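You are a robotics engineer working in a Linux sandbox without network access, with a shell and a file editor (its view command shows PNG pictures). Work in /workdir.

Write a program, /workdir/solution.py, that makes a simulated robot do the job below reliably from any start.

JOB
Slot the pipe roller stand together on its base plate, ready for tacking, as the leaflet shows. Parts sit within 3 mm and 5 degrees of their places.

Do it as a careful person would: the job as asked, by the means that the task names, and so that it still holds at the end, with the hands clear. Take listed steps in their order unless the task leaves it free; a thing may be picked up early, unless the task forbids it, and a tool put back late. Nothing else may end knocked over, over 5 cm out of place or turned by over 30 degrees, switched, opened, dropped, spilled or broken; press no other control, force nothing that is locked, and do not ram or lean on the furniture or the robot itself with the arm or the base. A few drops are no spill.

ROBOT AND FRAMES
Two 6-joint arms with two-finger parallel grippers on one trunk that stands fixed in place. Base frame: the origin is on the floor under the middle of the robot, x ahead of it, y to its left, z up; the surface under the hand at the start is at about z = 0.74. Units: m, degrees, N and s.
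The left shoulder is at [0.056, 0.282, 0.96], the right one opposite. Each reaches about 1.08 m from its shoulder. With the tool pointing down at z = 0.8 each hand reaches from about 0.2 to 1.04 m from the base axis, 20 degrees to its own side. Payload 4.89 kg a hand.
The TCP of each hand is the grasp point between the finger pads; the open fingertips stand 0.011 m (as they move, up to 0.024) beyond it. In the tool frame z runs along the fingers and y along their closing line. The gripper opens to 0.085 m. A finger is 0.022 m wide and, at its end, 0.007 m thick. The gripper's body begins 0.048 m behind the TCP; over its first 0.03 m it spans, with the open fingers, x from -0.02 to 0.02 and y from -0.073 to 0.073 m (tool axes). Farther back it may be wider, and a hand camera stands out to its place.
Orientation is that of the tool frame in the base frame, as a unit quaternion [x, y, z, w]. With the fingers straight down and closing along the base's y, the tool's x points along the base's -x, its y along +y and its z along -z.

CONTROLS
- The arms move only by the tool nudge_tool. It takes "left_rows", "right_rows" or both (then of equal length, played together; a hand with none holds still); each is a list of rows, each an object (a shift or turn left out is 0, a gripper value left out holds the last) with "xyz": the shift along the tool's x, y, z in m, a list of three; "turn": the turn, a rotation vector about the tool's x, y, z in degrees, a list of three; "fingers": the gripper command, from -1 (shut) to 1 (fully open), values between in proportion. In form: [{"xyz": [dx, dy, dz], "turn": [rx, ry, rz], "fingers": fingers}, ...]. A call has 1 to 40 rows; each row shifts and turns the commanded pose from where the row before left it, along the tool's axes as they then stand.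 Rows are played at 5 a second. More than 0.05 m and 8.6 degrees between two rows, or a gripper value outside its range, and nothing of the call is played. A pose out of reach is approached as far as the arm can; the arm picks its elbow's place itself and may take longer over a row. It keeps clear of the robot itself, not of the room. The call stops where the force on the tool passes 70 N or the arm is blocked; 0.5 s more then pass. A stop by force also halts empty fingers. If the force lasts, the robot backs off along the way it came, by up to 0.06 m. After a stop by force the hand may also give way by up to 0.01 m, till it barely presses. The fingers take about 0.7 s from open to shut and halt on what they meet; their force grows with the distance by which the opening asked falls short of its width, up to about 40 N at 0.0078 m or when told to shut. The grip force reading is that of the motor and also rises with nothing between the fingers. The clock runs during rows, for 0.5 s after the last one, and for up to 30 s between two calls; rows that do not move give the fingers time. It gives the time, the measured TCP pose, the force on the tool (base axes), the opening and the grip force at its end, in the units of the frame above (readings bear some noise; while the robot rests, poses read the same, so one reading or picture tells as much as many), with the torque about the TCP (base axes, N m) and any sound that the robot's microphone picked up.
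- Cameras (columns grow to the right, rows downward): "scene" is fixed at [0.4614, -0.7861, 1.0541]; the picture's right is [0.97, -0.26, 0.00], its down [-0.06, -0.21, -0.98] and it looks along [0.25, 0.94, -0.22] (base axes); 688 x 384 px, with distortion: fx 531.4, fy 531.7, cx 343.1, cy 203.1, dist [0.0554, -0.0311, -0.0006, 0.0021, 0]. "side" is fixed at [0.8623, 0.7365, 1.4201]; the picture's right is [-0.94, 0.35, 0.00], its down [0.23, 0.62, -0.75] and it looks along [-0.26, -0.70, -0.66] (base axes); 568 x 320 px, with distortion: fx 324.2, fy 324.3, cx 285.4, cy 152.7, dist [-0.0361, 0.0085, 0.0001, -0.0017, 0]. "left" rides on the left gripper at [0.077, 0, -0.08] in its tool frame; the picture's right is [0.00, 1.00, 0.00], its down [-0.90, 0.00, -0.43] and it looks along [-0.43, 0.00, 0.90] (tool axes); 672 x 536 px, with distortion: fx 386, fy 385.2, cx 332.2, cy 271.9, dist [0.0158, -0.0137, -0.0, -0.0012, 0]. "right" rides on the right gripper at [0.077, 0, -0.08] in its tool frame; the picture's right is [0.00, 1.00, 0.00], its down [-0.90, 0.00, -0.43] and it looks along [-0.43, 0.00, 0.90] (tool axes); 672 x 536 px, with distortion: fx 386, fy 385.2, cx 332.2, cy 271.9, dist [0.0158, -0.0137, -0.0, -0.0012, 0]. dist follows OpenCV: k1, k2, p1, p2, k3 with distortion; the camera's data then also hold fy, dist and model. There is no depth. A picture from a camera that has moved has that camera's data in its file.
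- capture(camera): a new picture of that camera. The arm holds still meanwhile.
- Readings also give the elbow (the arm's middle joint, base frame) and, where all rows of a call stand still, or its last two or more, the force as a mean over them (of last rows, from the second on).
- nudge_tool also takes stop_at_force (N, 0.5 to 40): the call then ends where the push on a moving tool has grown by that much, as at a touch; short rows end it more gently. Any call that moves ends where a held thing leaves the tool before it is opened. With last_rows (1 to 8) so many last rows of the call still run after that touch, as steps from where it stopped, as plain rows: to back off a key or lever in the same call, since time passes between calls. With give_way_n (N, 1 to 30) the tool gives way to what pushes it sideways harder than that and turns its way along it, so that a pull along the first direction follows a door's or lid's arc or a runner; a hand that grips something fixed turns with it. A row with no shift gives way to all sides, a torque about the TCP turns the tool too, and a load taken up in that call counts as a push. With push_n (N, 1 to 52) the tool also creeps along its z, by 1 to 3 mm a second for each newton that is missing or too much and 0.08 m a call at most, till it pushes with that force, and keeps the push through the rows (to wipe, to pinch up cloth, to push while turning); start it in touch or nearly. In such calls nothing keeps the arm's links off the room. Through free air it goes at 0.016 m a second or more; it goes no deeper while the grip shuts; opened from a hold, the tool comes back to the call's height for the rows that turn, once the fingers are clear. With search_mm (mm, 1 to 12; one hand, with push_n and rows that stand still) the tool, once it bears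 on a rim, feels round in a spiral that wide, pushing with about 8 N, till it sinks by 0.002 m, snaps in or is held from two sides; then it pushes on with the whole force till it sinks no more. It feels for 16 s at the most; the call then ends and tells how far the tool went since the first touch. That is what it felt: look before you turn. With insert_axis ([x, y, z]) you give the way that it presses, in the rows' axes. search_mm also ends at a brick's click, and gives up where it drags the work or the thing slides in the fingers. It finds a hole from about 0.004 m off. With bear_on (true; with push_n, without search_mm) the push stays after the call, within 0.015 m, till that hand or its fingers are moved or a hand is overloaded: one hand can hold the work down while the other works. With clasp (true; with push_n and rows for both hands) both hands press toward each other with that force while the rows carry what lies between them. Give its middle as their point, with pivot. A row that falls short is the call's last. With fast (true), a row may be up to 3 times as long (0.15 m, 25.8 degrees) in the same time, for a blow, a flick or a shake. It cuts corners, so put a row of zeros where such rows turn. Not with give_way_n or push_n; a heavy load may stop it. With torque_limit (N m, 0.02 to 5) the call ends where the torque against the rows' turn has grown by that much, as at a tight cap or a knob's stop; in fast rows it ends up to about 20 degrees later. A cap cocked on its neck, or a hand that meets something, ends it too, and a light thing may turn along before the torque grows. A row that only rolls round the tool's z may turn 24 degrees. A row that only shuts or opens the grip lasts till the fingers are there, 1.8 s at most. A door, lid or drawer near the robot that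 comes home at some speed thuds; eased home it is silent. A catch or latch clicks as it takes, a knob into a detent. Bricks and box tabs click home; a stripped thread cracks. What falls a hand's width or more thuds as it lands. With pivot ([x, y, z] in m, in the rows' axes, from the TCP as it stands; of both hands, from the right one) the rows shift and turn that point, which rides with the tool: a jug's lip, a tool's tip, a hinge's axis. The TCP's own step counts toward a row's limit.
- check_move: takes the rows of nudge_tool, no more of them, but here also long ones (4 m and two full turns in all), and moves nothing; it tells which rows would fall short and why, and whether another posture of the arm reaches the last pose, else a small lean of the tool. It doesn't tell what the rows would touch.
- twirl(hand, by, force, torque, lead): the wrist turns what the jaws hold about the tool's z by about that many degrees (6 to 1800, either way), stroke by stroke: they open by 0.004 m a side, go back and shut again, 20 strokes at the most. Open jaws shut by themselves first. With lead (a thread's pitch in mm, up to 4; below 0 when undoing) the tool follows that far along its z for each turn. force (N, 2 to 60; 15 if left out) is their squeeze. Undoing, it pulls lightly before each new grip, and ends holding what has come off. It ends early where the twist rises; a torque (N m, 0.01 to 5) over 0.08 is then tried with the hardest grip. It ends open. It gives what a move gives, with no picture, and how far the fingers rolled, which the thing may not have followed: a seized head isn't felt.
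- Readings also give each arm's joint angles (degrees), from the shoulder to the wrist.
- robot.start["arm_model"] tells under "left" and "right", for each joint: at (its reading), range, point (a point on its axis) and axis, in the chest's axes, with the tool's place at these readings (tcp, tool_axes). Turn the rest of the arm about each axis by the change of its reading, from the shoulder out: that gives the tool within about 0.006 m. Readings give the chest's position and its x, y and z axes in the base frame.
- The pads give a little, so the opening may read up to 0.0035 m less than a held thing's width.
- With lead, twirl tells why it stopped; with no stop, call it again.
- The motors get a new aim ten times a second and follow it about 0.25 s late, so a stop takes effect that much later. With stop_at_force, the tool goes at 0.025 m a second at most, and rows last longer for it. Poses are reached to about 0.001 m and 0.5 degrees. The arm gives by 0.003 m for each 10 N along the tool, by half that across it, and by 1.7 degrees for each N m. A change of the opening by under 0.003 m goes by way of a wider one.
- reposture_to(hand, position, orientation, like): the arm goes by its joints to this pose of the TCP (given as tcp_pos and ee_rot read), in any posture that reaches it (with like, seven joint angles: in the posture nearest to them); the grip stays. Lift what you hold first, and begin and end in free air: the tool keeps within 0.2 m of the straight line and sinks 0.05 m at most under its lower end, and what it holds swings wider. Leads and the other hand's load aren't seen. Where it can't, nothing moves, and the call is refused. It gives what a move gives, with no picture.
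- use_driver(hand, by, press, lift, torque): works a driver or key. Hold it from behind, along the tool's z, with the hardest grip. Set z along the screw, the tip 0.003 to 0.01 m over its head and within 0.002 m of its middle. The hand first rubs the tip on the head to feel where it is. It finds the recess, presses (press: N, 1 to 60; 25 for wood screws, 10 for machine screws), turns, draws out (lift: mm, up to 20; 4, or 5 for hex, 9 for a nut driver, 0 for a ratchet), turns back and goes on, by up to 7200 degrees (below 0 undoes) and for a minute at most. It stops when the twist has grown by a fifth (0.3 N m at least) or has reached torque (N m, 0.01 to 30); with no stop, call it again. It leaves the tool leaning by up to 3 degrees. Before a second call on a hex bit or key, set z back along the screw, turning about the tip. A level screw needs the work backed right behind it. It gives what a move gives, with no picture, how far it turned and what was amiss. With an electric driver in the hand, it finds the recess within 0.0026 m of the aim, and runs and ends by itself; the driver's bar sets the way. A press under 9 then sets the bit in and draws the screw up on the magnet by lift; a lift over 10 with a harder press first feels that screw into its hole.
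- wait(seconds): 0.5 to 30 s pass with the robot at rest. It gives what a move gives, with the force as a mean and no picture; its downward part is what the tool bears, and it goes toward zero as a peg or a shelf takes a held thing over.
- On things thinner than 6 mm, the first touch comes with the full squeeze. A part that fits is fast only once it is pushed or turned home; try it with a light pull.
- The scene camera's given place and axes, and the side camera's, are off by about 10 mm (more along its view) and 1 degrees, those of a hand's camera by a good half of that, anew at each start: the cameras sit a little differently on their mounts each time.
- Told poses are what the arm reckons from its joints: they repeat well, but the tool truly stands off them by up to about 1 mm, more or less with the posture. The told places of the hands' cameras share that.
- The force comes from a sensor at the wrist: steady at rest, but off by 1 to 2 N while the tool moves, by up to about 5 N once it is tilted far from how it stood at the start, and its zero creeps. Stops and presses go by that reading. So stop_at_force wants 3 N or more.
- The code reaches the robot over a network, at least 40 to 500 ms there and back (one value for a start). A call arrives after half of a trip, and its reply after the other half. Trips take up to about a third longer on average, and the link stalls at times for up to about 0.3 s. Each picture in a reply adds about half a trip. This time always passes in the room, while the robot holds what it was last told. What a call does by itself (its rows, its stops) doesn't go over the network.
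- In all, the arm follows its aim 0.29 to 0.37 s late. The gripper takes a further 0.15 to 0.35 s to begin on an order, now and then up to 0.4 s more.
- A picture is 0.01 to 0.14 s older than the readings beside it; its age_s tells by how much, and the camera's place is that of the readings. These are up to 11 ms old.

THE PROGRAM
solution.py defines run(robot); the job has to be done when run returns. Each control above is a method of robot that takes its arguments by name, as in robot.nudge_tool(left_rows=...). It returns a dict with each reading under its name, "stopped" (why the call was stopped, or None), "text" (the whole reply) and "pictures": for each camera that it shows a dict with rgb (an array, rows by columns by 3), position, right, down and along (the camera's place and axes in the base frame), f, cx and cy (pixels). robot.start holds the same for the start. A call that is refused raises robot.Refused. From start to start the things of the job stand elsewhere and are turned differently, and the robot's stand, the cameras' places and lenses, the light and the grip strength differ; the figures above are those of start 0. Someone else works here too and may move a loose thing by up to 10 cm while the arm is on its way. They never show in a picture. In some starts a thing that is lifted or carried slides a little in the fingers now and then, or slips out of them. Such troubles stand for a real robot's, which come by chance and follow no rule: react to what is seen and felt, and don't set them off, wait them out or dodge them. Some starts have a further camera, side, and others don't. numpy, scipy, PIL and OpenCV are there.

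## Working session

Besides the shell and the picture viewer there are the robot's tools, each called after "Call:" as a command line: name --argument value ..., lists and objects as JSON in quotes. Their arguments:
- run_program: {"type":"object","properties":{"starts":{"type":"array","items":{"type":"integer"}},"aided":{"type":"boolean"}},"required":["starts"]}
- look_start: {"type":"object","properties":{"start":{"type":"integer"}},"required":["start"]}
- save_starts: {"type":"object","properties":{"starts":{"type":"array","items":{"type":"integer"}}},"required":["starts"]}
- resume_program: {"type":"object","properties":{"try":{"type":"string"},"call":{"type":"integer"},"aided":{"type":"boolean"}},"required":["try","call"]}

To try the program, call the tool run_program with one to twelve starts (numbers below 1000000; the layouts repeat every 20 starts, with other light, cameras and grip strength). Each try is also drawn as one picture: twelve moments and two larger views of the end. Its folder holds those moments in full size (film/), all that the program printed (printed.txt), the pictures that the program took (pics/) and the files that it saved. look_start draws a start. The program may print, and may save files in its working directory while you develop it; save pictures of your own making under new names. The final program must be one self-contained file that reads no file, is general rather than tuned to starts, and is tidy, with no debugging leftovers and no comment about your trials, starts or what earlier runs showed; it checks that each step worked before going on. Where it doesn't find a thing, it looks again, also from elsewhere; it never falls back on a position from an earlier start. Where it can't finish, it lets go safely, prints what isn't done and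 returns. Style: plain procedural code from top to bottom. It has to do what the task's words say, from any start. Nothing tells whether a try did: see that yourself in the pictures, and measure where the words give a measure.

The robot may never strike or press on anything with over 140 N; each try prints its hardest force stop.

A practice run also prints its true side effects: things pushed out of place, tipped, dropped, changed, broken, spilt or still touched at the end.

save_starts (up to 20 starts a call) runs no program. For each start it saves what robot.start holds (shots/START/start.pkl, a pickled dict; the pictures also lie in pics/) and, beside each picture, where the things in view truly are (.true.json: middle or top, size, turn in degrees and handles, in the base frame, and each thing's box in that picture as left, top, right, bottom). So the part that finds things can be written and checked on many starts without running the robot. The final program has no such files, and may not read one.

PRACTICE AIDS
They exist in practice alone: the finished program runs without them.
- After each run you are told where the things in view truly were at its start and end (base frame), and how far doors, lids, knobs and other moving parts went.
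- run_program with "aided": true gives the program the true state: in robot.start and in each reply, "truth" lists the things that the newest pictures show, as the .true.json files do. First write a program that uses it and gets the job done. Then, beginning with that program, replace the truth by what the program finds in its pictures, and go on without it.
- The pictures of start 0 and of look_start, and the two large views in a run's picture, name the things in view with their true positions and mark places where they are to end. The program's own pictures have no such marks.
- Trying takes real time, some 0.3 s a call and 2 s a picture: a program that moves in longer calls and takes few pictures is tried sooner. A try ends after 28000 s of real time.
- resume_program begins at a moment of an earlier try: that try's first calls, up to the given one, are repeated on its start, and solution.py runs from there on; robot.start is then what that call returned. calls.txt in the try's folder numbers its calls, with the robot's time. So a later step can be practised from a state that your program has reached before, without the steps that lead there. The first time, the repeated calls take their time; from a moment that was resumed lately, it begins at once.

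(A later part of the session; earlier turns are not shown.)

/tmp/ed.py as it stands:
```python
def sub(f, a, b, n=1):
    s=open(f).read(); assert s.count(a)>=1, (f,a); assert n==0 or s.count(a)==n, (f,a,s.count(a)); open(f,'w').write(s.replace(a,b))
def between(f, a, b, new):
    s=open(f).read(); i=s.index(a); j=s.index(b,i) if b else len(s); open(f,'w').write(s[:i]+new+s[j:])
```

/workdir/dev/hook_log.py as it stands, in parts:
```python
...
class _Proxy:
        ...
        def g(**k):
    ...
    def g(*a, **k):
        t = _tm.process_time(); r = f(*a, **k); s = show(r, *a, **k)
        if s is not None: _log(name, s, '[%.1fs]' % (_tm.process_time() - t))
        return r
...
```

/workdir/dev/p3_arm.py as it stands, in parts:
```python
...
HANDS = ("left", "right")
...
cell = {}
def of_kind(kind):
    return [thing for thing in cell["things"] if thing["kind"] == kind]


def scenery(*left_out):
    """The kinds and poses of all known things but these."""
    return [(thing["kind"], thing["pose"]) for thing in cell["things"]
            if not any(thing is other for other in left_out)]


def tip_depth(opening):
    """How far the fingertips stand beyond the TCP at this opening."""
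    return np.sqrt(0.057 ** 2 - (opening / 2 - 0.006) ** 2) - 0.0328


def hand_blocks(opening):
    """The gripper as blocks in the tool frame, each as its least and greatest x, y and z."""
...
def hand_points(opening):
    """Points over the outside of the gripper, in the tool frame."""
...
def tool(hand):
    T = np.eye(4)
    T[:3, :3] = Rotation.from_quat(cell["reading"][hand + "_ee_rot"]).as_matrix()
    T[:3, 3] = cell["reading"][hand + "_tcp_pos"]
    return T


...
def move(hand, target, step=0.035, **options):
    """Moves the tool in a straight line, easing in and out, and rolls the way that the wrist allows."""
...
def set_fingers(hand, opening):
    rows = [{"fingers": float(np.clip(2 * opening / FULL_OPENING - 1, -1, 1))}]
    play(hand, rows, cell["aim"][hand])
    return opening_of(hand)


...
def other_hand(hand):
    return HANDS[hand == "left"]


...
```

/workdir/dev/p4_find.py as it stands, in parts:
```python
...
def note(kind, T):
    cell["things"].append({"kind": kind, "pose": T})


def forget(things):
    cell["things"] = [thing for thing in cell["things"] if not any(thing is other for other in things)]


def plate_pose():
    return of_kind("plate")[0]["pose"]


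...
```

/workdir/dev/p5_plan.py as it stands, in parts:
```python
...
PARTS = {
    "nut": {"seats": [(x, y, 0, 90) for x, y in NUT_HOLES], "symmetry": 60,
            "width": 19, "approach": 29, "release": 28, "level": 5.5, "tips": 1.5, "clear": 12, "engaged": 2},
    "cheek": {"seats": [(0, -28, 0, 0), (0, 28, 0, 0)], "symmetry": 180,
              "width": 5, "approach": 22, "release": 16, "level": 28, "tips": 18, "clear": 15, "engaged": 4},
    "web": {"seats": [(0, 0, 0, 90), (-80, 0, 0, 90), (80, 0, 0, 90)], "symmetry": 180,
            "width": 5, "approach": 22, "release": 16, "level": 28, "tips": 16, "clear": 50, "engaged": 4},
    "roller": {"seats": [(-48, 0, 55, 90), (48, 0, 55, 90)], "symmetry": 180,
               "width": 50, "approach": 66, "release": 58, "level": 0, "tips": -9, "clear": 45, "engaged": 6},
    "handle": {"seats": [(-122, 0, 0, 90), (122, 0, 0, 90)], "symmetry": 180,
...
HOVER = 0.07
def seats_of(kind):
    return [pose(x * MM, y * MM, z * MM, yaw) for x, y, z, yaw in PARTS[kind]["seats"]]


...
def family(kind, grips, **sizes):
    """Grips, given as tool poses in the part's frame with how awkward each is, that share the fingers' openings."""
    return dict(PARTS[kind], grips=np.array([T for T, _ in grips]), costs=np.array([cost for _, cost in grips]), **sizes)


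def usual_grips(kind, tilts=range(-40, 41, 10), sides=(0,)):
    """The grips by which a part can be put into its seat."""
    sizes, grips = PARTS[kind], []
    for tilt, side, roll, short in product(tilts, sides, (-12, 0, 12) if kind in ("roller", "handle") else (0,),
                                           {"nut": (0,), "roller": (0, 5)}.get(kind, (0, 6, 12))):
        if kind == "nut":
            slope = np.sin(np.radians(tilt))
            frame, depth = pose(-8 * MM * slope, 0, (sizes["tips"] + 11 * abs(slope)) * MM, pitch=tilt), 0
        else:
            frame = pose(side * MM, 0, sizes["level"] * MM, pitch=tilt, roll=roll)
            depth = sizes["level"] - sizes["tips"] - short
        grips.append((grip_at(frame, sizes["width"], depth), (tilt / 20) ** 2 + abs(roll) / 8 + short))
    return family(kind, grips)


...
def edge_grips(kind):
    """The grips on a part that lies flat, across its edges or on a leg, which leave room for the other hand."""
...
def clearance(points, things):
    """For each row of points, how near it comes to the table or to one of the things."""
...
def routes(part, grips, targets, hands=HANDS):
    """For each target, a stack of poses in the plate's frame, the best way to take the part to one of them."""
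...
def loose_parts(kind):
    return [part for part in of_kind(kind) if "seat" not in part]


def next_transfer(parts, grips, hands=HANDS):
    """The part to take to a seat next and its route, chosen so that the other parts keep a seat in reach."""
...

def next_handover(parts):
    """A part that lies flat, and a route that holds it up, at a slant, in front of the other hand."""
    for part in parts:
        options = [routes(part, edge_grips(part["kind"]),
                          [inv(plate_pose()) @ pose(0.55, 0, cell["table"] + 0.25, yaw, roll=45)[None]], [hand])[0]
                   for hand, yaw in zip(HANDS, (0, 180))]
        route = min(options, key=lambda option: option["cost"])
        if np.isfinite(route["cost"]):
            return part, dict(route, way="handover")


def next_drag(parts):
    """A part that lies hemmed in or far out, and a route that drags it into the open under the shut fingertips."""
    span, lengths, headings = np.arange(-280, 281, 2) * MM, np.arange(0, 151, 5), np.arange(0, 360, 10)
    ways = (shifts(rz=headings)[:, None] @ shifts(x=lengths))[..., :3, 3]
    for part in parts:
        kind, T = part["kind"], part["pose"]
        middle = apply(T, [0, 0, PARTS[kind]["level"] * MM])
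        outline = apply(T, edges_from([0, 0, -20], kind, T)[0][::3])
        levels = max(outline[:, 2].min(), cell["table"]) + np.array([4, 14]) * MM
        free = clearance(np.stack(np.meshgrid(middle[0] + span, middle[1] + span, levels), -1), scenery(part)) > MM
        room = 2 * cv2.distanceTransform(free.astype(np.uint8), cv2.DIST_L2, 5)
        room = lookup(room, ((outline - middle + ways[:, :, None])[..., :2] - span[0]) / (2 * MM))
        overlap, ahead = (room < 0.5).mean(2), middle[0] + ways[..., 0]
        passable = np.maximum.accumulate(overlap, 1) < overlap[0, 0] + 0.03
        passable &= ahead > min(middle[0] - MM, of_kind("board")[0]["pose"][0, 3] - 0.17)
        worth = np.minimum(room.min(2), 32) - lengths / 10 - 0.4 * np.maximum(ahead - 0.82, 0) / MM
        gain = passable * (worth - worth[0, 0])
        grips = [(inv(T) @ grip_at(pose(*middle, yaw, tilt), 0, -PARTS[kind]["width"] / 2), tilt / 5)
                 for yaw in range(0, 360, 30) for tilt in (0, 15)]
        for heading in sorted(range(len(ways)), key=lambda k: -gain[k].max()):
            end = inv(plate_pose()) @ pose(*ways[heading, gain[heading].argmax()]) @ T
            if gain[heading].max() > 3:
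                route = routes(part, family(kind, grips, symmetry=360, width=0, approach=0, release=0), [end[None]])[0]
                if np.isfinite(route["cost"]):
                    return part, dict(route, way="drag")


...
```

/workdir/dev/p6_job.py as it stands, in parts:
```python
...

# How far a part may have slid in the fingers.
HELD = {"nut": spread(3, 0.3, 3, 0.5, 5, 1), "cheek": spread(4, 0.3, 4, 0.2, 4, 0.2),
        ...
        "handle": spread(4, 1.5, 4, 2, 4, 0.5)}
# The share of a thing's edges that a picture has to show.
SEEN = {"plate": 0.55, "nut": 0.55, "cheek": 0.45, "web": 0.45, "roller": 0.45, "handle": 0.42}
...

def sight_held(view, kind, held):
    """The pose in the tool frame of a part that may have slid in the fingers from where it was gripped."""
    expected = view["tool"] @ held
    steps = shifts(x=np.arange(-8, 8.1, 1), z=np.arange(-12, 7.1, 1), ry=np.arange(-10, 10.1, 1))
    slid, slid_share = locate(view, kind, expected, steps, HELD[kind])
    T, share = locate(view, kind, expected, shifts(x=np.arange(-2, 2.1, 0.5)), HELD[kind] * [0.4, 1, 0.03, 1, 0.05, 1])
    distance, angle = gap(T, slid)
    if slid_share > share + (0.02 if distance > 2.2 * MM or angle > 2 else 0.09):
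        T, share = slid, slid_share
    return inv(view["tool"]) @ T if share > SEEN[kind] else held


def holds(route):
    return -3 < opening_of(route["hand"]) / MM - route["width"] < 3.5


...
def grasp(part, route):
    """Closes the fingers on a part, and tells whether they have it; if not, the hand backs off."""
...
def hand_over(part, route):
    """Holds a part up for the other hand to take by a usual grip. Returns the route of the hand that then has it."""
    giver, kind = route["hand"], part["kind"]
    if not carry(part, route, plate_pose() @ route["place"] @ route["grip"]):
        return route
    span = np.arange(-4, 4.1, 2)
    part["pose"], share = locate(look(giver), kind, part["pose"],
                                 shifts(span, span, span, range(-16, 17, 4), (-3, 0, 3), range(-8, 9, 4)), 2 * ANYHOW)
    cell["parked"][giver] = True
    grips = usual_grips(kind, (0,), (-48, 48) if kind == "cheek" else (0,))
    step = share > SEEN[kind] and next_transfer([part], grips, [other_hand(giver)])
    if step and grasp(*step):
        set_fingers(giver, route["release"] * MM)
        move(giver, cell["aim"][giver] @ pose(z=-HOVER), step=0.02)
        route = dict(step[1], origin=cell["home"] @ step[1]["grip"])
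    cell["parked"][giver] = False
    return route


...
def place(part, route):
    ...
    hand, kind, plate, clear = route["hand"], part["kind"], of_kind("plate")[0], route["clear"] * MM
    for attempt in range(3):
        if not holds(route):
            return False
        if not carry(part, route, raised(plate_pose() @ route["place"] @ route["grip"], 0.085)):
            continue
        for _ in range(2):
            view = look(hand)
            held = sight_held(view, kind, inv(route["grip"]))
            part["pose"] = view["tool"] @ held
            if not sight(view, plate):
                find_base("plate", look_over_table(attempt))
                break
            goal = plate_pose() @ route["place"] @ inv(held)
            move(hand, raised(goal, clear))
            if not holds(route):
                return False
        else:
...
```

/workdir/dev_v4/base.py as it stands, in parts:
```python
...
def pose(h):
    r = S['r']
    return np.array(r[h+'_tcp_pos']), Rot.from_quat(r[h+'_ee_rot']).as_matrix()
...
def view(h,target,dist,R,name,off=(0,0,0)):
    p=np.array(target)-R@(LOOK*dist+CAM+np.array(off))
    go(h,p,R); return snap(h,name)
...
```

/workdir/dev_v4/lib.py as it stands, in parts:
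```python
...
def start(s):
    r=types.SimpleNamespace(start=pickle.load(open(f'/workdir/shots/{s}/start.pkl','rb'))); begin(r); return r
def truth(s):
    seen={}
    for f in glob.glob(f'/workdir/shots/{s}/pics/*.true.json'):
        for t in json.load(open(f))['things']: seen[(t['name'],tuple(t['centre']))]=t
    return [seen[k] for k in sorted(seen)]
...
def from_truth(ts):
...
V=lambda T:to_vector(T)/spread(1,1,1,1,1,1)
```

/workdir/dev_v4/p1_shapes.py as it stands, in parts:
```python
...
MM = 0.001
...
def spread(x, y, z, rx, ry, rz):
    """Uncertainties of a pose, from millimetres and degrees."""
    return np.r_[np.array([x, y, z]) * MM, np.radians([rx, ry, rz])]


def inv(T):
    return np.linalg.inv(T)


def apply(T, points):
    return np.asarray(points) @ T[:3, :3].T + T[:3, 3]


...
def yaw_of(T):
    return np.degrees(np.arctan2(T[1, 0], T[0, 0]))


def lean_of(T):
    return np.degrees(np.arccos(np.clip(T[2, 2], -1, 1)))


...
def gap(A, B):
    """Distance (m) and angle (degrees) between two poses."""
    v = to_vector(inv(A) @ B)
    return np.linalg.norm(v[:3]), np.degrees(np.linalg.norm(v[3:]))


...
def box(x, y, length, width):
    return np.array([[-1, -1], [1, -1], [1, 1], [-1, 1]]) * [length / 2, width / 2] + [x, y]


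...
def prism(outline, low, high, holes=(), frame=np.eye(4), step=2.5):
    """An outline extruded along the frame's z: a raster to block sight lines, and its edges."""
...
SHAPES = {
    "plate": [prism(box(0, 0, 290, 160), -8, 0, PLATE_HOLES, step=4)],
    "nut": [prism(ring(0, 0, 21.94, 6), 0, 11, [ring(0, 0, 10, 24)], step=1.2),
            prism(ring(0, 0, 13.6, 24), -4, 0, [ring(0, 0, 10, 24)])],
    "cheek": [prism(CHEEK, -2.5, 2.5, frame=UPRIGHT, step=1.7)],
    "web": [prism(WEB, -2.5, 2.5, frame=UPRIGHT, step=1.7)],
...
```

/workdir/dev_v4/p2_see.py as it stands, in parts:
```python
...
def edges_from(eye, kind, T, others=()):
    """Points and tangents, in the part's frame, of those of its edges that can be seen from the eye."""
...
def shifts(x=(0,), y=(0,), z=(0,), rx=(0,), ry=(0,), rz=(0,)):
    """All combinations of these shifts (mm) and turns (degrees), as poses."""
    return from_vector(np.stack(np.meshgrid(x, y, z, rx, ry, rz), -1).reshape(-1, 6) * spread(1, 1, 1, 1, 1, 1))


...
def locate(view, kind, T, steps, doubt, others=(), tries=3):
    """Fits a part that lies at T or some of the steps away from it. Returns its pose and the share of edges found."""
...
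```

```bash
cd /workdir/dev; cp -r /workdir/dev /workdir/dev_v5; python - <<'E'
import sys; sys.path.insert(0,'/tmp')
from ed import *
sub('p5_plan.py','''    return dict(PARTS[kind], grips=np.array([T for T, _ in grips]), costs=np.array([cost for _, cost in grips]), **sizes)
''','''    poses, costs = zip(*grips)
    return dict(PARTS[kind], grips=np.array(poses), costs=np.array(costs), **sizes)
''')
sub('p5_plan.py','''def usual_grips(kind, tilts=range(-40, 41, 10), sides=(0,)):''','''def usual_grips(kind, sides=(0,)):''')
sub('p5_plan.py','''    for tilt, side, roll, short in product(tilts, sides, (-12, 0, 12) if kind in ("roller", "handle") else (0,),
                                           {"nut": (0,), "roller": (0, 5)}.get(kind, (0, 6, 12))):
''','''    rolls = (-12, 0, 12) if kind in ("roller", "handle") else (0,)
    shorts = {"nut": (0,), "roller": (0, 5)}.get(kind, (0, 6, 12))
    for tilt, side, roll, short in product(range(-40, 41, 10), sides, rolls, shorts):
''')
sub('p5_plan.py','''"level": 28, "tips": 16, "clear": 50, "engaged": 4}''','''"level": 28, "tips": 16, "clear": 50, "engaged": 12}''')
sub('p5_plan.py','''"clear": 45, "engaged": 6}''','''"clear": 45, "engaged": 8}''')
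between('p5_plan.py','def next_handover(parts):','def next_drag','''def take_over(part, route, giving):
    """The route to a seat for the other hand, which takes a part from the hand whose tool is at the giving pose."""
    SHAPES["gripper"] = [prism(box(*(low + high)[:2] / 2, *(high - low)[:2]), low[2], high[2], step=None)
                         for low, high in hand_blocks(route["width"] * MM) / MM]
    note("gripper", giving)
    grips = usual_grips(part["kind"], (-48, 48) if part["kind"] == "cheek" else (0,))
    step = next_transfer([part], grips, [other_hand(route["hand"])])
    forget(of_kind("gripper"))
    return step and step[1]


def next_handover(parts):
    """A part that lies flat, and a route that holds it up, at a slant, for the other hand to take to a seat."""
    for part in parts:
        lying, options = part["pose"], []
        for hand, yaw in zip(HANDS, (0, 180)):
            shown = pose(0.55, 0, cell["table"] + 0.25, yaw, roll=45)
            route = routes(part, edge_grips(part["kind"]), [inv(plate_pose()) @ shown[None]], [hand])[0]
            part["pose"] = shown
            onward = np.isfinite(route["cost"]) and take_over(part, route, shown @ route["grip"])
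            part["pose"] = lying
            if onward:
                options.append(dict(route, way="handover", cost=route["cost"] + onward["cost"]))
        if options:
            return part, min(options, key=lambda option: option["cost"])


''')
sub('p6_job.py','''    cell["parked"][giver] = True
    grips = usual_grips(kind, (0,), (-48, 48) if kind == "cheek" else (0,))
    step = share > SEEN[kind] and next_transfer([part], grips, [other_hand(giver)])
    if step and grasp(*step):
        set_fingers(giver, route["release"] * MM)
        move(giver, cell["aim"][giver] @ pose(z=-HOVER), step=0.02)
        route = dict(step[1], origin=cell["home"] @ step[1]["grip"])
''','''    cell["parked"][giver] = True
    onward = share > SEEN[kind] and take_over(part, route, tool(giver))
    if onward and grasp(part, onward):
        set_fingers(giver, route["release"] * MM)
        move(giver, cell["aim"][giver] @ pose(z=-HOVER), step=0.02)
        route = dict(onward, origin=cell["home"] @ onward["grip"])
''')
between('p6_job.py','# How far a part may have slid','# The share of','''# How far a part may have slid in the fingers: as a rule, and at the worst.
HELD = {"nut": spread(3, 0.3, 3, 0.5, 5, 1), "cheek": spread(0.5, 0.3, 5, 0.2, 0.3, 0.2),
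        "web": spread(0.5, 0.3, 5, 0.2, 0.3, 0.2), "roller": spread(4, 0.5, 4, 0, 4, 0.5),
        "handle": spread(4, 1.5, 4, 2, 4, 0.5)}
ASKEW = spread(4, 0, 4, 0, 4, 0)
''')
between('p6_job.py','def sight_held','def holds','''def sight_held(view, kind, held, doubt):
    """The pose in the tool frame of a part that may have slid in the fingers from where it was gripped."""
    expected, span = view["tool"] @ held, np.linspace(-2.2, 2.2, 19)
    steps = shifts(x=span * doubt[0] / MM, z=np.arange(-13, 7.1, 1), ry=span * np.degrees(doubt[4]))
    slid, slid_share = locate(view, kind, expected, steps, doubt)
    T, share = locate(view, kind, expected, shifts(x=np.arange(-2, 2.1, 0.5)),
                      np.minimum(doubt, spread(1.5, 2, 0.12, 2, 0.2, 2)))
    distance, angle = gap(T, slid)
    if slid_share > share + (0.09 if distance < 2.2 * MM and angle < 2 else -0.03 if kind == "web" else 0.02):
        T, share = slid, slid_share
    return inv(view["tool"]) @ T if share > SEEN[kind] else held


''')
sub('p6_job.py','''            held = sight_held(view, kind, inv(route["grip"]))
''','''            held = sight_held(view, kind, inv(route["grip"]), np.maximum(HELD[kind], ASKEW * (attempt == 1)))
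''')
E
cat t_flat.py; cat /workdir/layouts.txt | head -30; ls /workdir/shots
```

```text
from lib import *
import sys
rng=np.random.default_rng(1)
for s in map(int,sys.argv[1:]):
    start(s); base=from_truth(truth(s)); line=f'{s}:'; t0=time.time()
    for kind in ('cheek','web','handle'):
      for rep in range(2):
        cell['things']=[dict(t) for t in base]
        for k in PARTS:
            if k==kind: break
            for p,seat in zip(of_kind(k),seats_of(k)): p['seat']=seat; p['pose']=plate_pose()@seat
        part=of_kind(kind)[0]
        while True:
            T=pose(rng.uniform(.45,.85),rng.uniform(-.45,.45),.74+(.0025 if kind!='handle' else .006),rng.uniform(0,360),0,90)
            P=apply(T,edges_from([0,0,20],kind,np.eye(4))[0])
            if clearance(P[None]+[0,0,.003],scenery(part))[0]>.0005: break
        part['pose']=T; step=next_step(kind)
        if not step or step[0] is not part: line+=f' {kind[0]}NONE{(T[:2,3]*1000).round()}'; continue
        r=step[1]; part['pose']=plate_pose()@r['place']; g=r['hand']
        q=next_transfer([part],usual_grips(kind,(0,)),[other_hand(g)])
        line+=f" {kind[0]}{r['cost']:.1f}{g[0]}>"+(f"{q[1]['cost']:.1f}/{180-lean_of(q[1]['grip']):.0f}" if q else 'NOTAKER')
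    print(line,'%.0fs'%(time.time()-t0),flush=True)
--- 0 ['scene', 'right', 'left', 'side'] [0.5594, 0.2719, 0.9947] [0.5243, -0.1979, 1.0615] [-0.0, -0.0001, 0.9601] [1.0, 0.0, 0.0] [0.0, 1.0, 0.0, 0.0]
   coppered weld nut [0.551, -0.16, 0.747] [0.019, 0.022, 0.015] -69.0 0 [0.74, 0.755] 
   coppered weld nut [0.584, -0.056, 0.747] [0.019, 0.022, 0.015] 146.0 0 [0.74, 0.755] 
   coppered weld nut [0.674, -0.023, 0.747] [0.019, 0.022, 0.015] -108.0 0 [0.74, 0.755] 
   coppered weld nut [0.757, -0.073, 0.747] [0.019, 0.022, 0.015] -86.0 0 [0.74, 0.755] 
   cross web [0.626, 0.35, 0.775] [0.136, 0.005, 0.051] -90.0 0 [0.75, 0.801] 
   cross web [0.668, 0.35, 0.775] [0.136, 0.005, 0.051] -90.0 0 [0.75, 0.801] 
   cross web [0.71, 0.35, 0.775] [0.136, 0.005, 0.051] -90.0 0 [0.75, 0.801] 
   loop handle [0.655, -0.23, 0.779] [0.015, 0.063, 0.069] -90.0 0 [0.745, 0.814] 
   loop handle [0.655, -0.175, 0.779] [0.015, 0.063, 0.069] -90.0 0 [0.745, 0.814] 
   notched side cheek [0.752, 0.35, 0.787] [0.19, 0.005, 0.075] -90.0 0 [0.75, 0.825] 
   notched side cheek [0.794, 0.35, 0.787] [0.19, 0.005, 0.075] -90.0 0 [0.75, 0.825] 
   orange roller [0.77, -0.309, 0.777] [0.05, 0.05, 0.076] -90.0 90 [0.751, 0.803] 
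   orange roller [0.77, -0.199, 0.777] [0.05, 0.05, 0.076] -90.0 90 [0.751, 0.803] 
   slotted base plate [0.669, 0.126, 0.744] [0.29, 0.16, 0.008] 17.0 0 [0.74, 0.748] 
--- 1 ['scene', 'right', 'left', 'side'] [0.589, 0.2583, 1.0675] [0.5822, -0.2394, 1.0828] [-0.0001, -0.0001, 0.9602] [1.0, 0.0, 0.0] [0.001, 1.0, 0.001, -0.001]
   coppered weld nut [0.653, -0.373, 0.747] [0.019, 0.022, 0.015] -37.0 0 [0.74, 0.755] 
   coppered weld nut [0.825, -0.449, 0.747] [0.019, 0.022, 0.015] 171.0 0 [0.74, 0.755] 
   coppered weld nut [0.911, -0.378, 0.747] [0.019, 0.022, 0.015] -150.0 0 [0.74, 0.755] 
   coppered weld nut [0.932, -0.091, 0.747] [0.019, 0.022, 0.015] -68.0 0 [0.74, 0.755] 
   cross web [0.726, 0.35, 0.775] [0.136, 0.005, 0.051] -90.0 0 [0.75, 0.801] 
   cross web [0.768, 0.35, 0.775] [0.136, 0.005, 0.051] -90.0 0 [0.75, 0.801] 
   cross web [0.81, 0.35, 0.775] [0.136, 0.005, 0.051] -90.0 0 [0.75, 0.801] 
   loop handle [0.755, -0.23, 0.779] [0.015, 0.063, 0.069] -90.0 0 [0.745, 0.814] 
   loop handle [0.755, -0.175, 0.779] [0.015, 0.063, 0.069] -90.0 0 [0.745, 0.814] 
   notched side cheek [0.852, 0.35, 0.787] [0.19, 0.005, 0.075] -90.0 0 [0.75, 0.825] 
   notched side cheek [0.894, 0.35, 0.787] [0.19, 0.005, 0.075] -90.0 0 [0.75, 0.825] 
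   orange roller [0.87, -0.309, 0.777] [0.05, 0.05, 0.076] -90.0 90 [0.751, 0.803] 
   orange roller [0.87, -0.199, 0.777] [0.05, 0.05, 0.076] -90.0 90 [0.751, 0.803] 
   slotted base plate [0.804, 0.062, 0.744] [0.29, 0.16, 0.008] 20.0 0 [0.74, 0.748] 
0
1
10
11
12
13
14
15
16
17
18
19
2
3
4
5
6
7
8
9
```

```bash
cd /workdir/dev; cat > t_flat.py <<'E'
from lib import *
import sys
for s in map(int,sys.argv[1:]):
    rng=np.random.default_rng(s)
    start(s); base=from_truth(truth(s)); line=f'{s}:'; t0=time.time()
    for kind in ('cheek','web','handle'):
      for rep in range(len(PARTS[kind]['seats'])):
        cell['things']=[dict(t) for t in base]
        if len(of_kind(kind))!=len(PARTS[kind]['seats']): line+=' ?'; continue
        for k in PARTS:
            for j,(p,seat) in enumerate(zip(of_kind(k),seats_of(k))):
                if k!=kind or j!=rep: p['seat']=seat; p['pose']=plate_pose()@seat
            if k==kind: break
        part=loose_parts(kind)[0]
        while True:
            T=pose(rng.uniform(.45,.85),rng.uniform(-.45,.45),.74+(.0025 if kind!='handle' else .006),rng.uniform(0,360),0,90)
            P=apply(T,edges_from([0,0,20],kind,np.eye(4))[0])
            if clearance(P[None]+[0,0,.003],scenery(part))[0]>.0005: break
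        part['pose']=T; step=next_handover([part])
        if not step:
            own=[np.isfinite(routes(part, edge_grips(kind), [inv(plate_pose()) @ pose(0.55, 0, cell["table"] + 0.25, yaw, roll=45)[None]], [hand])[0]['cost']) for hand,yaw in zip(HANDS,(0,180))]
            line+=f" {kind[0]}{'NOTAKER' if any(own) else 'none'}{(T[:2,3]*1000).round()}"; continue
        r=step[1]; part['pose']=plate_pose()@r['place']; g=r['hand']
        q=take_over(part,r,part['pose']@r['grip'])
        line+=f" {kind[0]}{r['cost']:.0f}{g[0]}>{q['cost']:.0f}/{180-lean_of(q['grip']):.0f}"
    print(line,'%.0fs'%(time.time()-t0),flush=True)
E
(OMP_NUM_THREADS=1 python t_flat.py 0 1 2 3 4 5 6 7 8 9 > /tmp/f0 & OMP_NUM_THREADS=1 python t_flat.py 10 11 12 13 14 15 16 17 18 19 > /tmp/f1; wait); cat /tmp/f0 /tmp/f1
```

```text
0: c17r>6/0 c16l>6/0 w27r>16/10 w27r>16/10 w28l>17/10 h10r>0/0 h10r>0/0 9s
1: c16r>6/0 c17l>6/0 w27r>17/10 w27l>16/10 w27r>16/10 h10l>0/0 h11r>2/10 6s
2: c17l>6/0 c17r>6/0 w27r>16/10 w28l>17/10 w27r>17/10 h10r>0/0 h10l>0/0 6s
3: c17l>6/0 c17r>6/0 w27r>16/10 w27r>16/10 w27r>16/10 h10r>0/0 h10l>0/0 8s
4: c17r>6/0 c17l>6/0 w27l>17/10 w26l>16/10 w27r>16/10 h11r>0/0 h10l>0/0 9s
5: c17l>6/0 c18r>6/0 w27l>17/10 w27r>16/10 w27l>16/10 h10r>0/0 h10l>0/0 9s
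6: c18r>6/0 c19l>6/0 w27r>16/10 w26r>16/10 w27r>16/10 h10r>0/0 h10r>0/10 7s
7: c17r>6/0 c17l>6/0 w27l>16/10 w27r>16/10 w27r>16/10 h10r>0/0 h10l>0/0 10s
8: c16l>6/0 c17r>6/0 w27l>16/10 w27r>16/10 w28r>16/10 h10r>0/0 h10l>0/0 7s
9: c17r>6/0 c17l>6/0 w27r>16/10 w27r>17/10 w27r>16/10 h10r>1/10 h10l>0/0 9s
10: c17l>6/0 c18l>7/0 w27r>16/10 w27r>16/10 w27r>16/10 h10r>0/0 h10l>0/0 8s
11: c17r>6/0 c17l>6/0 w27l>17/10 w26r>16/10 w27r>16/10 h10r>1/10 h10r>0/0 6s
12: c17r>6/0 c17r>6/0 w27l>16/10 w27r>16/10 w27r>16/10 h10l>0/0 h10l>1/10 7s
13: c17r>6/0 c17r>6/0 w27l>16/10 w27r>16/10 w27l>16/10 h10r>0/0 h10l>0/0 7s
14: c17r>6/0 c17r>6/0 w27r>16/10 w27l>17/10 w27r>17/10 h10r>0/0 h10l>0/0 8s
15: c16l>6/0 c17r>6/0 w27l>16/10 w27r>16/10 w27r>16/10 h10l>0/0 h10r>0/0 6s
16: c17l>7/10 c17r>6/0 w28l>16/10 w28l>16/10 w27l>16/10 h11l>0/0 h10l>0/0 10s
17: c17l>6/0 c18l>6/0 w27l>16/10 w27l>16/10 w27l>16/10 h10l>0/0 h10l>0/0 9s
18: c18l>6/0 c17l>6/0 w27r>17/10 w27r>16/10 w27r>16/10 h10r>0/0 h10l>0/0 9s
19: c17l>7/10 c17r>6/0 w27r>16/10 w27r>16/10 w27r>16/10 h10r>0/0 h10r>1/0 7s
```

```bash
cd /workdir/dev; cat > /tmp/tw.py <<'E'
import sys; sys.path.insert(0,'/workdir/dev')
from lib import *
s=3; start(s); base=from_truth(truth(s))
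for kind in ('web','cheek','handle'):
    cell['things']=[dict(t) for t in base]
    for k in PARTS:
        for j,(p,seat) in enumerate(zip(of_kind(k),seats_of(k))):
            if k!=kind or j!=0: p['seat']=seat; p['pose']=plate_pose()@seat
        if k==kind: break
    part=loose_parts(kind)[0]; part['pose']=pose(.5,-.45,.7425 if kind!='handle' else .746,30,0,90)
    r=next_handover([part])[1]; part['pose']=plate_pose()@r['place']
    q=take_over(part,r,part['pose']@r['grip']); print(kind,'giver',V(r['grip']),'taker',V(q['grip']),V(q['turn']),q['cost'])
    for side in {'web':(-12,-8,0,8,12),'cheek':(-48,48),'handle':(0,)}[kind]:
        g=usual_grips(kind,(side,)); out=hand_points(g['approach']*MM)+[0,0,tip_depth(g['width']*MM)-tip_depth(g['approach']*MM)]
        c=np.array([clearance(apply(part['pose']@G,out)[None],[('gripper',part['pose']@r['grip'])])[0] for G in g['grips']])/MM
        print(side,c.reshape(9,-1)[2:7,:3].T.round(1).tolist())
E
python /tmp/tw.py
```

```text
web giver [32.   20.41 22.   90.   -0.   -0.  ] taker [   4.18    0.     51.73   -0.   -170.     -0.  ] [  0.   0.   0.   0.   0. 180.] 16.260519823609155
-12 [[18.3, 11.0, 4.0, 0.0, 0.0], [20.0, 12.0, 4.0, 0.0, 0.0], [20.0, 13.0, 4.0, 0.0, 0.0]]
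-8 [[14.3, 7.0, 0.0, 0.0, 0.0], [16.3, 8.0, 0.0, 0.0, 0.0], [18.3, 9.0, 0.0, 0.0, 0.0]]
0 [[6.3, 0.0, 0.0, 0.0, 0.0], [8.2, 0.0, 0.0, 0.0, 0.0], [10.3, 1.0, 0.0, 0.0, 0.0]]
8 [[0.0, 0.0, 0.0, 0.0, 0.0], [0.3, 0.0, 0.0, 0.0, 0.0], [2.3, 0.0, 0.0, 0.0, 0.0]]
12 [[0.0, 0.0, 0.0, 0.0, 0.0], [0.0, 0.0, 0.0, 0.0, 0.0], [0.0, 0.0, 0.0, 0.0, 0.0]]
cheek giver [ 0.   19.61 24.5  90.   -0.   -0.  ] taker [-48.     0.    48.09   0.   180.     0.  ] [  0.   0.   0.   0.   0. 180.] 6.357951817434892
-48 [[20.0, 15.3, 8.0, 0.0, 0.0], [20.0, 16.3, 8.0, 0.0, 0.0], [20.0, 17.3, 8.0, 0.0, 0.0]]
48 [[0.0, 0.0, 8.0, 15.3, 20.0], [0.0, 0.0, 8.0, 16.3, 20.0], [0.0, 0.0, 8.0, 17.3, 20.0]]
handle giver [ 24.    20.19  18.    69.28  69.28 -69.28] taker [  0.     0.    61.19   0.   180.     0.  ] [  0.   0.   0.   0.   0. 180.] 0.18773282387859097
0 [[6.5, 5.8, 4.2, 5.5, 5.2], [12.4, 11.8, 10.2, 9.0, 10.0], [15.9, 16.7, 15.9, 14.6, 13.5]]
```

```bash
cd /workdir/dev; python - <<'E'
import sys; sys.path.insert(0,'/tmp')
from ed import *
sub('p5_plan.py','''    grips = usual_grips(part["kind"], (-48, 48) if part["kind"] == "cheek" else (0,))
''','''    grips = usual_grips(part["kind"], {"cheek": (-48, 48), "web": (-10, 10), "handle": (0,)}[part["kind"]])
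''')
E
python /tmp/tw.py | grep giver; python t_flat.py 1 6 16; cat t_nut.py; grep -n "fit_nut\|inspect_nut\|review" /workdir/runs/017_start406/log.txt | tail -8 | cut -c1-250
```

```text
1: c16r>6/0 c17l>6/0 wNOTAKER[ 631. -329.] wNOTAKER[ 531. -214.] wNOTAKER[562. -13.] h10l>0/0 h11r>2/10 8s
6: c18r>6/0 c19l>6/0 wNOTAKER[ 764. -407.] wNOTAKER[ 796. -324.] wNOTAKER[ 838. -202.] h10r>0/0 h10r>0/10 7s
16: c17l>7/10 c17r>6/0 wNOTAKER[453. 401.] wNOTAKER[478. 440.] wNOTAKER[ 485. -305.] h11l>0/0 h10l>0/0 10s
from lib import *
import sys
rng=np.random.default_rng(int(sys.argv[1])); res={}
def sample(s):
    base=from_truth(truth(s)); cell['things']=[dict(t) for t in base]
    if not all(of_kind(k) for k in ('leaflet','rack','board','plate','nut','roller','handle')): return None
    nuts=of_kind('nut'); k=rng.integers(4)
    for p,seat in zip(nuts[1:],[q for j,q in enumerate(seats_of('nut')) if j!=k]): p['seat']=seat; p['pose']=plate_pose()@seat
    part=nuts[0]; lean,h=[(0,9.5),(46,10.6),(90,9.5),(90,9.5),(180,5.5)][rng.integers(5)]
    what=['plate','board','rack','leaflet','nut','roller','handle'][rng.choice(7,p=[.3,.25,.15,.1,.1,.05,.05])]
    other=[t for t in of_kind(what) if t is not part][-1]
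    a=rng.uniform(0,2*np.pi); ground={'nut':.748,'roller':.752,'handle':.752}.get(what,.74); c=other['pose'][:2,3]
    if what=='leaflet': c=apply(other['pose'],[rng.uniform(-.2,.2),0,0])[:2]; a=np.pi
    R=pose(z=ground+h*MM,yaw=rng.uniform(0,360),roll=lean)@inv(NUT_MIDDLE); P=apply(R,np.vstack([x['points'] for x in SHAPES['nut']])); P=P[P[:,2]>ground+.001]
    rs=np.arange(.25,0,-.001); d=np.c_[c[0]+rs*np.cos(a),c[1]+rs*np.sin(a),0*rs]
    cl=clearance(P[None]+d[:,None],[(other['kind'],other['pose'])]); i=np.argmax(cl<.0003)-1
    part['pose']=pose(*d[i])@R
    if clearance(apply(pose(*d[i]),P)[None],scenery(part))[0]<.0001 or ground_under(part['pose'][:3,3])<ground-.001 or i<0: return None
    return part,what,lean
if __name__=='__main__':
  t0=time.time()
  while time.time()-t0<float(sys.argv[2]):
    s=int(rng.integers(20)); start(s); q=sample(s)
    if not q: continue
    part,what,lean=q; t=time.time(); out=[]
    for _ in range(3):
        step=next_step('nut')
        if not step: out.append('NONE'); break
        r=step[1]; out.append('%s %.0f'%(r['way'],r['cost']))
        if r['way']!='drag': break
        E=plate_pose()@r['place']; out.append(str(((E-part['pose'])[:2,3]*1000).round())); part['pose']=E
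    print(s,what,lean,*out,'%.0fs'%(time.time()-t),flush=True)
708:2180.4 review ==> True seated roller [-0.03  0.42  0.21  0.   -0.27  0.11] [0.75, 0.75, 0.45] []
730:2255.6 review ==> True seated handle [ 0.61  0.27  0.31  0.1  -0.29  0.13] [0.75, 0.64, 0.41] []
750:2308.4 review ==> True seated handle [ 0.69 -0.3   0.2  -0.13 -0.54  0.45] [0.78, 0.78, 0.43] []
784:2385.5 fit_nut v229 [536.8  342.65 744.76] yaw 44 lean 180 share 0.75 truth [] [1.3s]
785:2385.5 inspect_nut ==> True [1.7s]
811:2486.7 fit_nut v238 [481.1  322.83 745.5 ] yaw -16 lean 0 share 0.77 truth [] [1.2s]
812:2486.7 inspect_nut ==> True [1.6s]
832:2550.7 review ==> True seated nut [-0.22  0.42  0.3   0.11 -0.7   0.18] [0.81, 0.81, 0.44] []Traceback (most recent call last):
  File "/tmp/tw.py", line 11, in <module>
    r=next_handover([part])[1]; part['pose']=plate_pose()@r['place']
      ~~~~~~~~~~~~~~~~~~~~~^^^
TypeError: 'NoneType' object is not subscriptable
```

```bash
cd /workdir/dev; cat > /tmp/tw2.py <<'E'
import sys; sys.path.insert(0,'/workdir/dev')
from lib import *
start(3); cell['table']=-1
for kind,sides in (('handle',(0,)),('cheek',(-48,)),('web',(0,))):
    e=edge_grips(kind)
    SHAPES["gripper"] = [prism(box(*(low + high)[:2] / 2, *(high - low)[:2]), low[2], high[2], step=None) for low, high in hand_blocks(e["width"] * MM) / MM]
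    g=usual_grips(kind,sides); out=hand_points(g['approach']*MM)+[0,0,tip_depth(g['width']*MM)-tip_depth(g['approach']*MM)]
    for G0 in e['grips'][2::5]:
        for turn in shifts(rz=(0,180)):
            c=np.array([clearance(apply(turn@G,out)[None],[('gripper',G0)])[0] for G in g['grips']])/MM
            c=c.reshape(9,-1,3)[:,c.size//27//2]
            print(kind,V(G0).round(),'t',round(yaw_of(turn)),c[1:8,0].round().tolist(),c[1:8,1].round().tolist())
E
python /tmp/tw2.py | cut -c1-170 | sed 's/\.0//g' | awk 'NR<=40 || NR%4==1'
```

```text
handle [-29.  18.  18.  81. -61.  81.] t 0 [11, 9, 9, 9, 11, 12, 11] [14, 14, 14, 15, 16, 18, 17]
handle [-29.  18.  18.  81. -61.  81.] t 180 [11, 12, 11, 9, 9, 9, 11] [17, 18, 16, 15, 14, 14, 14]
handle [-27.  19.  18.  75. -65.  75.] t 0 [10, 9, 9, 9, 10, 11, 11] [14, 13, 13, 15, 16, 17, 17]
handle [-27.  19.  18.  75. -65.  75.] t 180 [11, 11, 10, 9, 9, 9, 10] [17, 17, 16, 15, 13, 13, 14]
handle [-24.  20.  18.  69. -69.  69.] t 0 [9, 8, 8, 8, 10, 10, 10] [13, 12, 13, 14, 16, 15, 15]
handle [-24.  20.  18.  69. -69.  69.] t 180 [10, 10, 10, 8, 8, 8, 9] [15, 15, 16, 14, 13, 12, 13]
handle [-21.  19.  18.  63. -73.  63.] t 0 [8, 7, 6, 8, 9, 8, 8] [11, 12, 12, 13, 12, 12, 12]
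handle [-21.  19.  18.  63. -73.  63.] t 180 [8, 8, 9, 8, 6, 7, 8] [12, 12, 12, 13, 12, 12, 11]
handle [-19.  18.  18.  57. -76.  57.] t 0 [7, 5, 6, 6, 6, 7, 7] [10, 11, 12, 10, 9, 9, 8]
handle [-19.  18.  18.  57. -76.  57.] t 180 [7, 7, 6, 6, 6, 5, 7] [8, 9, 9, 10, 12, 11, 10]
handle [-19.  18.  18.  81.  61. -81.] t 0 [7, 5, 6, 6, 6, 7, 7] [10, 11, 12, 10, 9, 9, 8]
handle [-19.  18.  18.  81.  61. -81.] t 180 [7, 7, 6, 6, 6, 5, 7] [8, 9, 9, 10, 12, 11, 10]
handle [-21.  19.  18.  75.  65. -75.] t 0 [8, 7, 6, 8, 9, 8, 8] [11, 12, 12, 13, 12, 12, 12]
handle [-21.  19.  18.  75.  65. -75.] t 180 [8, 8, 9, 8, 6, 7, 8] [12, 12, 12, 13, 12, 12, 11]
handle [-24.  20.  18.  69.  69. -69.] t 0 [9, 8, 8, 8, 10, 10, 10] [13, 12, 13, 14, 16, 15, 15]
handle [-24.  20.  18.  69.  69. -69.] t 180 [10, 10, 10, 8, 8, 8, 9] [15, 15, 16, 14, 13, 12, 13]
handle [-27.  19.  18.  63.  73. -63.] t 0 [10, 9, 9, 9, 10, 11, 11] [14, 13, 13, 15, 16, 17, 17]
handle [-27.  19.  18.  63.  73. -63.] t 180 [11, 11, 10, 9, 9, 9, 10] [17, 17, 16, 15, 13, 13, 14]
handle [-29.  18.  18.  57.  76. -57.] t 0 [11, 9, 9, 9, 11, 12, 11] [14, 14, 14, 15, 16, 18, 17]
handle [-29.  18.  18.  57.  76. -57.] t 180 [11, 12, 11, 9, 9, 9, 11] [17, 18, 16, 15, 14, 14, 14]
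handle [ 19.  18.  18.  81. -61.  81.] t 0 [7, 7, 6, 6, 6, 5, 7] [8, 9, 9, 10, 12, 11, 10]
handle [ 19.  18.  18.  81. -61.  81.] t 180 [7, 5, 6, 6, 6, 7, 7] [10, 11, 12, 10, 9, 9, 8]
handle [ 21.  19.  18.  75. -65.  75.] t 0 [8, 8, 9, 8, 6, 7, 8] [12, 12, 12, 13, 12, 12, 11]
handle [ 21.  19.  18.  75. -65.  75.] t 180 [8, 7, 6, 8, 9, 8, 8] [11, 12, 12, 13, 12, 12, 12]
handle [ 24.  20.  18.  69. -69.  69.] t 0 [10, 10, 10, 8, 8, 8, 9] [15, 15, 16, 14, 13, 12, 13]
handle [ 24.  20.  18.  69. -69.  69.] t 180 [9, 8, 8, 8, 10, 10, 10] [13, 12, 13, 14, 16, 15, 15]
handle [ 27.  19.  18.  63. -73.  63.] t 0 [11, 11, 10, 9, 9, 9, 10] [17, 17, 16, 15, 13, 13, 14]
handle [ 27.  19.  18.  63. -73.  63.] t 180 [10, 9, 9, 9, 10, 11, 11] [14, 13, 13, 15, 16, 17, 17]
handle [ 29.  18.  18.  57. -76.  57.] t 0 [11, 12, 11, 9, 9, 9, 11] [17, 18, 16, 15, 14, 14, 14]
handle [ 29.  18.  18.  57. -76.  57.] t 180 [11, 9, 9, 9, 11, 12, 11] [14, 14, 14, 15, 16, 18, 17]
handle [ 29.  18.  18.  81.  61. -81.] t 0 [11, 12, 11, 9, 9, 9, 11] [17, 18, 16, 15, 14, 14, 14]
handle [ 29.  18.  18.  81.  61. -81.] t 180 [11, 9, 9, 9, 11, 12, 11] [14, 14, 14, 15, 16, 18, 17]
handle [ 27.  19.  18.  75.  65. -75.] t 0 [11, 11, 10, 9, 9, 9, 10] [17, 17, 16, 15, 13, 13, 14]
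handle [ 27.  19.  18.  75.  65. -75.] t 180 [10, 9, 9, 9, 10, 11, 11] [14, 13, 13, 15, 16, 17, 17]
handle [ 24.  20.  18.  69.  69. -69.] t 0 [10, 10, 10, 8, 8, 8, 9] [15, 15, 16, 14, 13, 12, 13]
handle [ 24.  20.  18.  69.  69. -69.] t 180 [9, 8, 8, 8, 10, 10, 10] [13, 12, 13, 14, 16, 15, 15]
handle [ 21.  19.  18.  63.  73. -63.] t 0 [8, 8, 9, 8, 6, 7, 8] [12, 12, 12, 13, 12, 12, 11]
handle [ 21.  19.  18.  63.  73. -63.] t 180 [8, 7, 6, 8, 9, 8, 8] [11, 12, 12, 13, 12, 12, 12]
handle [ 19.  18.  18.  57.  76. -57.] t 0 [7, 7, 6, 6, 6, 5, 7] [8, 9, 9, 10, 12, 11, 10]
handle [ 19.  18.  18.  57.  76. -57.] t 180 [7, 5, 6, 6, 6, 7, 7] [10, 11, 12, 10, 9, 9, 8]
cheek [   0.   12.   21.   -0.  108. -144.] t 0 [20, 20, 15, 8, 0, 0, 0] [20, 20, 16, 8, 0, 0, 0]
cheek [   0.   20.   25.   -0.  127. -127.] t 0 [20, 20, 15, 8, 0, 0, 0] [20, 20, 16, 8, 0, 0, 0]
cheek [   0.   12.   28.   -0.  144. -108.] t 0 [18, 18, 15, 8, 0, 0, 0] [18, 20, 16, 8, 0, 0, 0]
cheek [-0. 16. 27. 98. -0. -0.] t 0 [20, 20, 15, 8, 0, 0, 0] [20, 20, 16, 8, 0, 0, 0]
cheek [ 0. 16. 22. 82. -0. -0.] t 0 [20, 20, 15, 8, 0, 0, 0] [20, 20, 16, 8, 0, 0, 0]
web [ -32.   14.   18.   -0.  108. -144.] t 0 [0, 0, 0, 0, 1, 6, 13] [0, 0, 0, 1, 4, 10, 13]
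web [ -32.   20.   22.   -0.  127. -127.] t 0 [0, 0, 0, 0, 0, 6, 13] [0, 0, 0, 0, 0, 8, 15]
web [ -32.   14.   26.   -0.  144. -108.] t 0 [0, 0, 0, 0, 0, 6, 12] [0, 0, 0, 0, 0, 8, 14]
web [-32.  17.  24.  98.  -0.  -0.] t 0 [0, 0, 0, 0, 0, 6, 12] [0, 0, 0, 0, 0, 8, 15]
web [-32.  17.  20.  82.  -0.  -0.] t 0 [0, 0, 0, 0, 0, 6, 14] [0, 0, 0, 0, 0, 8, 14]
web [  32.   14.   18.   -0.  108. -144.] t 0 [13, 6, 1, 0, 0, 0, 0] [13, 10, 4, 1, 0, 0, 0]
web [  32.   20.   22.   -0.  127. -127.] t 0 [13, 6, 0, 0, 0, 0, 0] [15, 8, 0, 0, 0, 0, 0]
web [  32.   14.   26.   -0.  144. -108.] t 0 [12, 6, 0, 0, 0, 0, 0] [14, 8, 0, 0, 0, 0, 0]
web [32. 17. 24. 98. -0. -0.] t 0 [12, 6, 0, 0, 0, 0, 0] [15, 8, 0, 0, 0, 0, 0]
web [32. 17. 20. 82. -0. -0.] t 0 [14, 6, 0, 0, 0, 0, 0] [14, 8, 0, 0, 0, 0, 0]
```

```bash
cd /workdir/dev; python - <<'E'
import sys; sys.path.insert(0,'/tmp')
from ed import *
sub('p5_plan.py','''def usual_grips(kind, sides=(0,)):
    """The grips by which a part can be put into its seat."""''','''def usual_grips(kind, stances=tuple((0, tilt) for tilt in range(-40, 41, 10))):
    """The grips by which a part can be put into its seat. A stance is a shift along the part and a tilt that way."""''')
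sub('p5_plan.py','''    for tilt, side, roll, short in product(range(-40, 41, 10), sides, rolls, shorts):''','''    for (side, tilt), roll, short in product(stances, rolls, shorts):''')
between('p5_plan.py','def take_over','def next_handover','''def take_over(part, giver):
    """The route by which the other hand takes a part from the giver, clear of its fingers, and brings it to a seat."""
    stances = {"cheek": [(48 * end, tilt * end) for end in (-1, 1) for tilt in (0, 10, 20)], "web": [(0, 0)],
               "handle": [(0, tilt) for tilt in range(-30, 31, 10)]}[part["kind"]]
    step = next_transfer([part], usual_grips(part["kind"], stances), [other_hand(giver)])
    return step and step[1]


''')
sub('p5_plan.py','take_over(part, route, shown @ route["grip"])','take_over(part, hand)')
sub('p6_job.py','take_over(part, route, tool(giver))','take_over(part, giver)')
sub('t_flat.py',"take_over(part,r,part['pose']@r['grip'])","take_over(part,g)")
E
(OMP_NUM_THREADS=1 python t_flat.py 0 1 2 3 4 5 6 7 8 9 > /tmp/f0 & OMP_NUM_THREADS=1 python t_flat.py 10 11 12 13 14 15 16 17 18 19 > /tmp/f1; wait); cat /tmp/f0 /tmp/f1
```

```text
0: c17r>6/0 c16l>6/0 w11r>0/0 w11r>0/0 w12l>2/0 h10r>0/0 h10r>0/0 6s
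1: c16r>6/0 c17l>6/0 w11r>0/0 w11l>0/0 w12r>1/0 h10l>0/0 h11r>2/10 4s
2: c17l>6/0 c17r>6/0 w11r>0/0 wNOTAKER[577. 382.] w11r>0/0 h10r>0/0 h10l>0/0 4s
3: c17l>6/0 c17r>6/0 w10r>0/0 w11r>0/0 w10r>0/0 h10r>0/0 h10l>0/0 5s
4: c17r>6/0 c17l>6/0 w11l>0/0 w10l>0/0 w11r>0/0 h11r>0/0 h10l>0/0 5s
5: c17l>6/0 c18r>6/0 w11l>0/0 w11r>0/0 w11l>0/0 h10r>0/0 h10l>0/0 5s
6: c18r>6/0 c19l>6/0 w11r>0/0 w10r>0/0 w11r>0/0 h10r>0/0 h10r>0/0 4s
7: c17r>6/0 c17l>6/0 w11l>0/0 w11l>0/0 w11r>0/0 h10l>0/0 h10l>0/0 6s
8: c16l>6/0 c17r>6/0 w11l>0/0 w11r>0/0 w12r>0/0 h10r>0/0 h10l>0/0 4s
9: c17r>6/0 c17l>6/0 w11r>0/0 w11r>0/0 w11r>0/0 h10l>0/0 h10l>0/0 5s
10: c17l>6/0 c18l>7/0 w11l>0/0 w10r>0/0 w11r>0/0 h10r>0/0 h10l>0/0 5s
11: c17r>6/0 c17l>6/0 w11r>0/0 w11r>0/0 w11r>0/0 h10r>1/10 h10r>0/0 4s
12: c17r>6/0 c17r>6/0 w10l>0/0 w11r>0/0 w11r>0/0 h10l>0/0 h10l>1/10 4s
13: c17r>6/0 c17r>6/0 w11l>0/0 w11r>0/0 w11r>0/0 h10r>0/0 h10l>0/0 4s
14: c17r>6/0 c17r>6/0 w11r>0/0 w11l>0/0 w11r>0/0 h10r>0/0 h10l>0/0 5s
15: c16l>6/0 c17r>6/0 w11r>0/0 w11r>0/0 w11r>0/0 h10l>0/0 h10r>0/0 3s
16: c17l>6/0 c17r>6/0 w12l>0/0 w12l>0/0 w11l>0/0 h11l>0/0 h10l>0/0 6s
17: c17l>6/0 c18l>6/0 w10r>0/0 w11l>0/0 w10l>0/0 h10l>0/0 h10l>0/0 5s
18: c18l>6/0 c17l>6/0 w11r>0/0 w11r>0/0 w11r>0/0 h10r>0/0 h10l>0/0 5s
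19: c17l>7/10 c17r>6/0 w11r>0/0 w11r>0/0 w11r>0/0 h10r>0/0 h10r>1/0 4s
```

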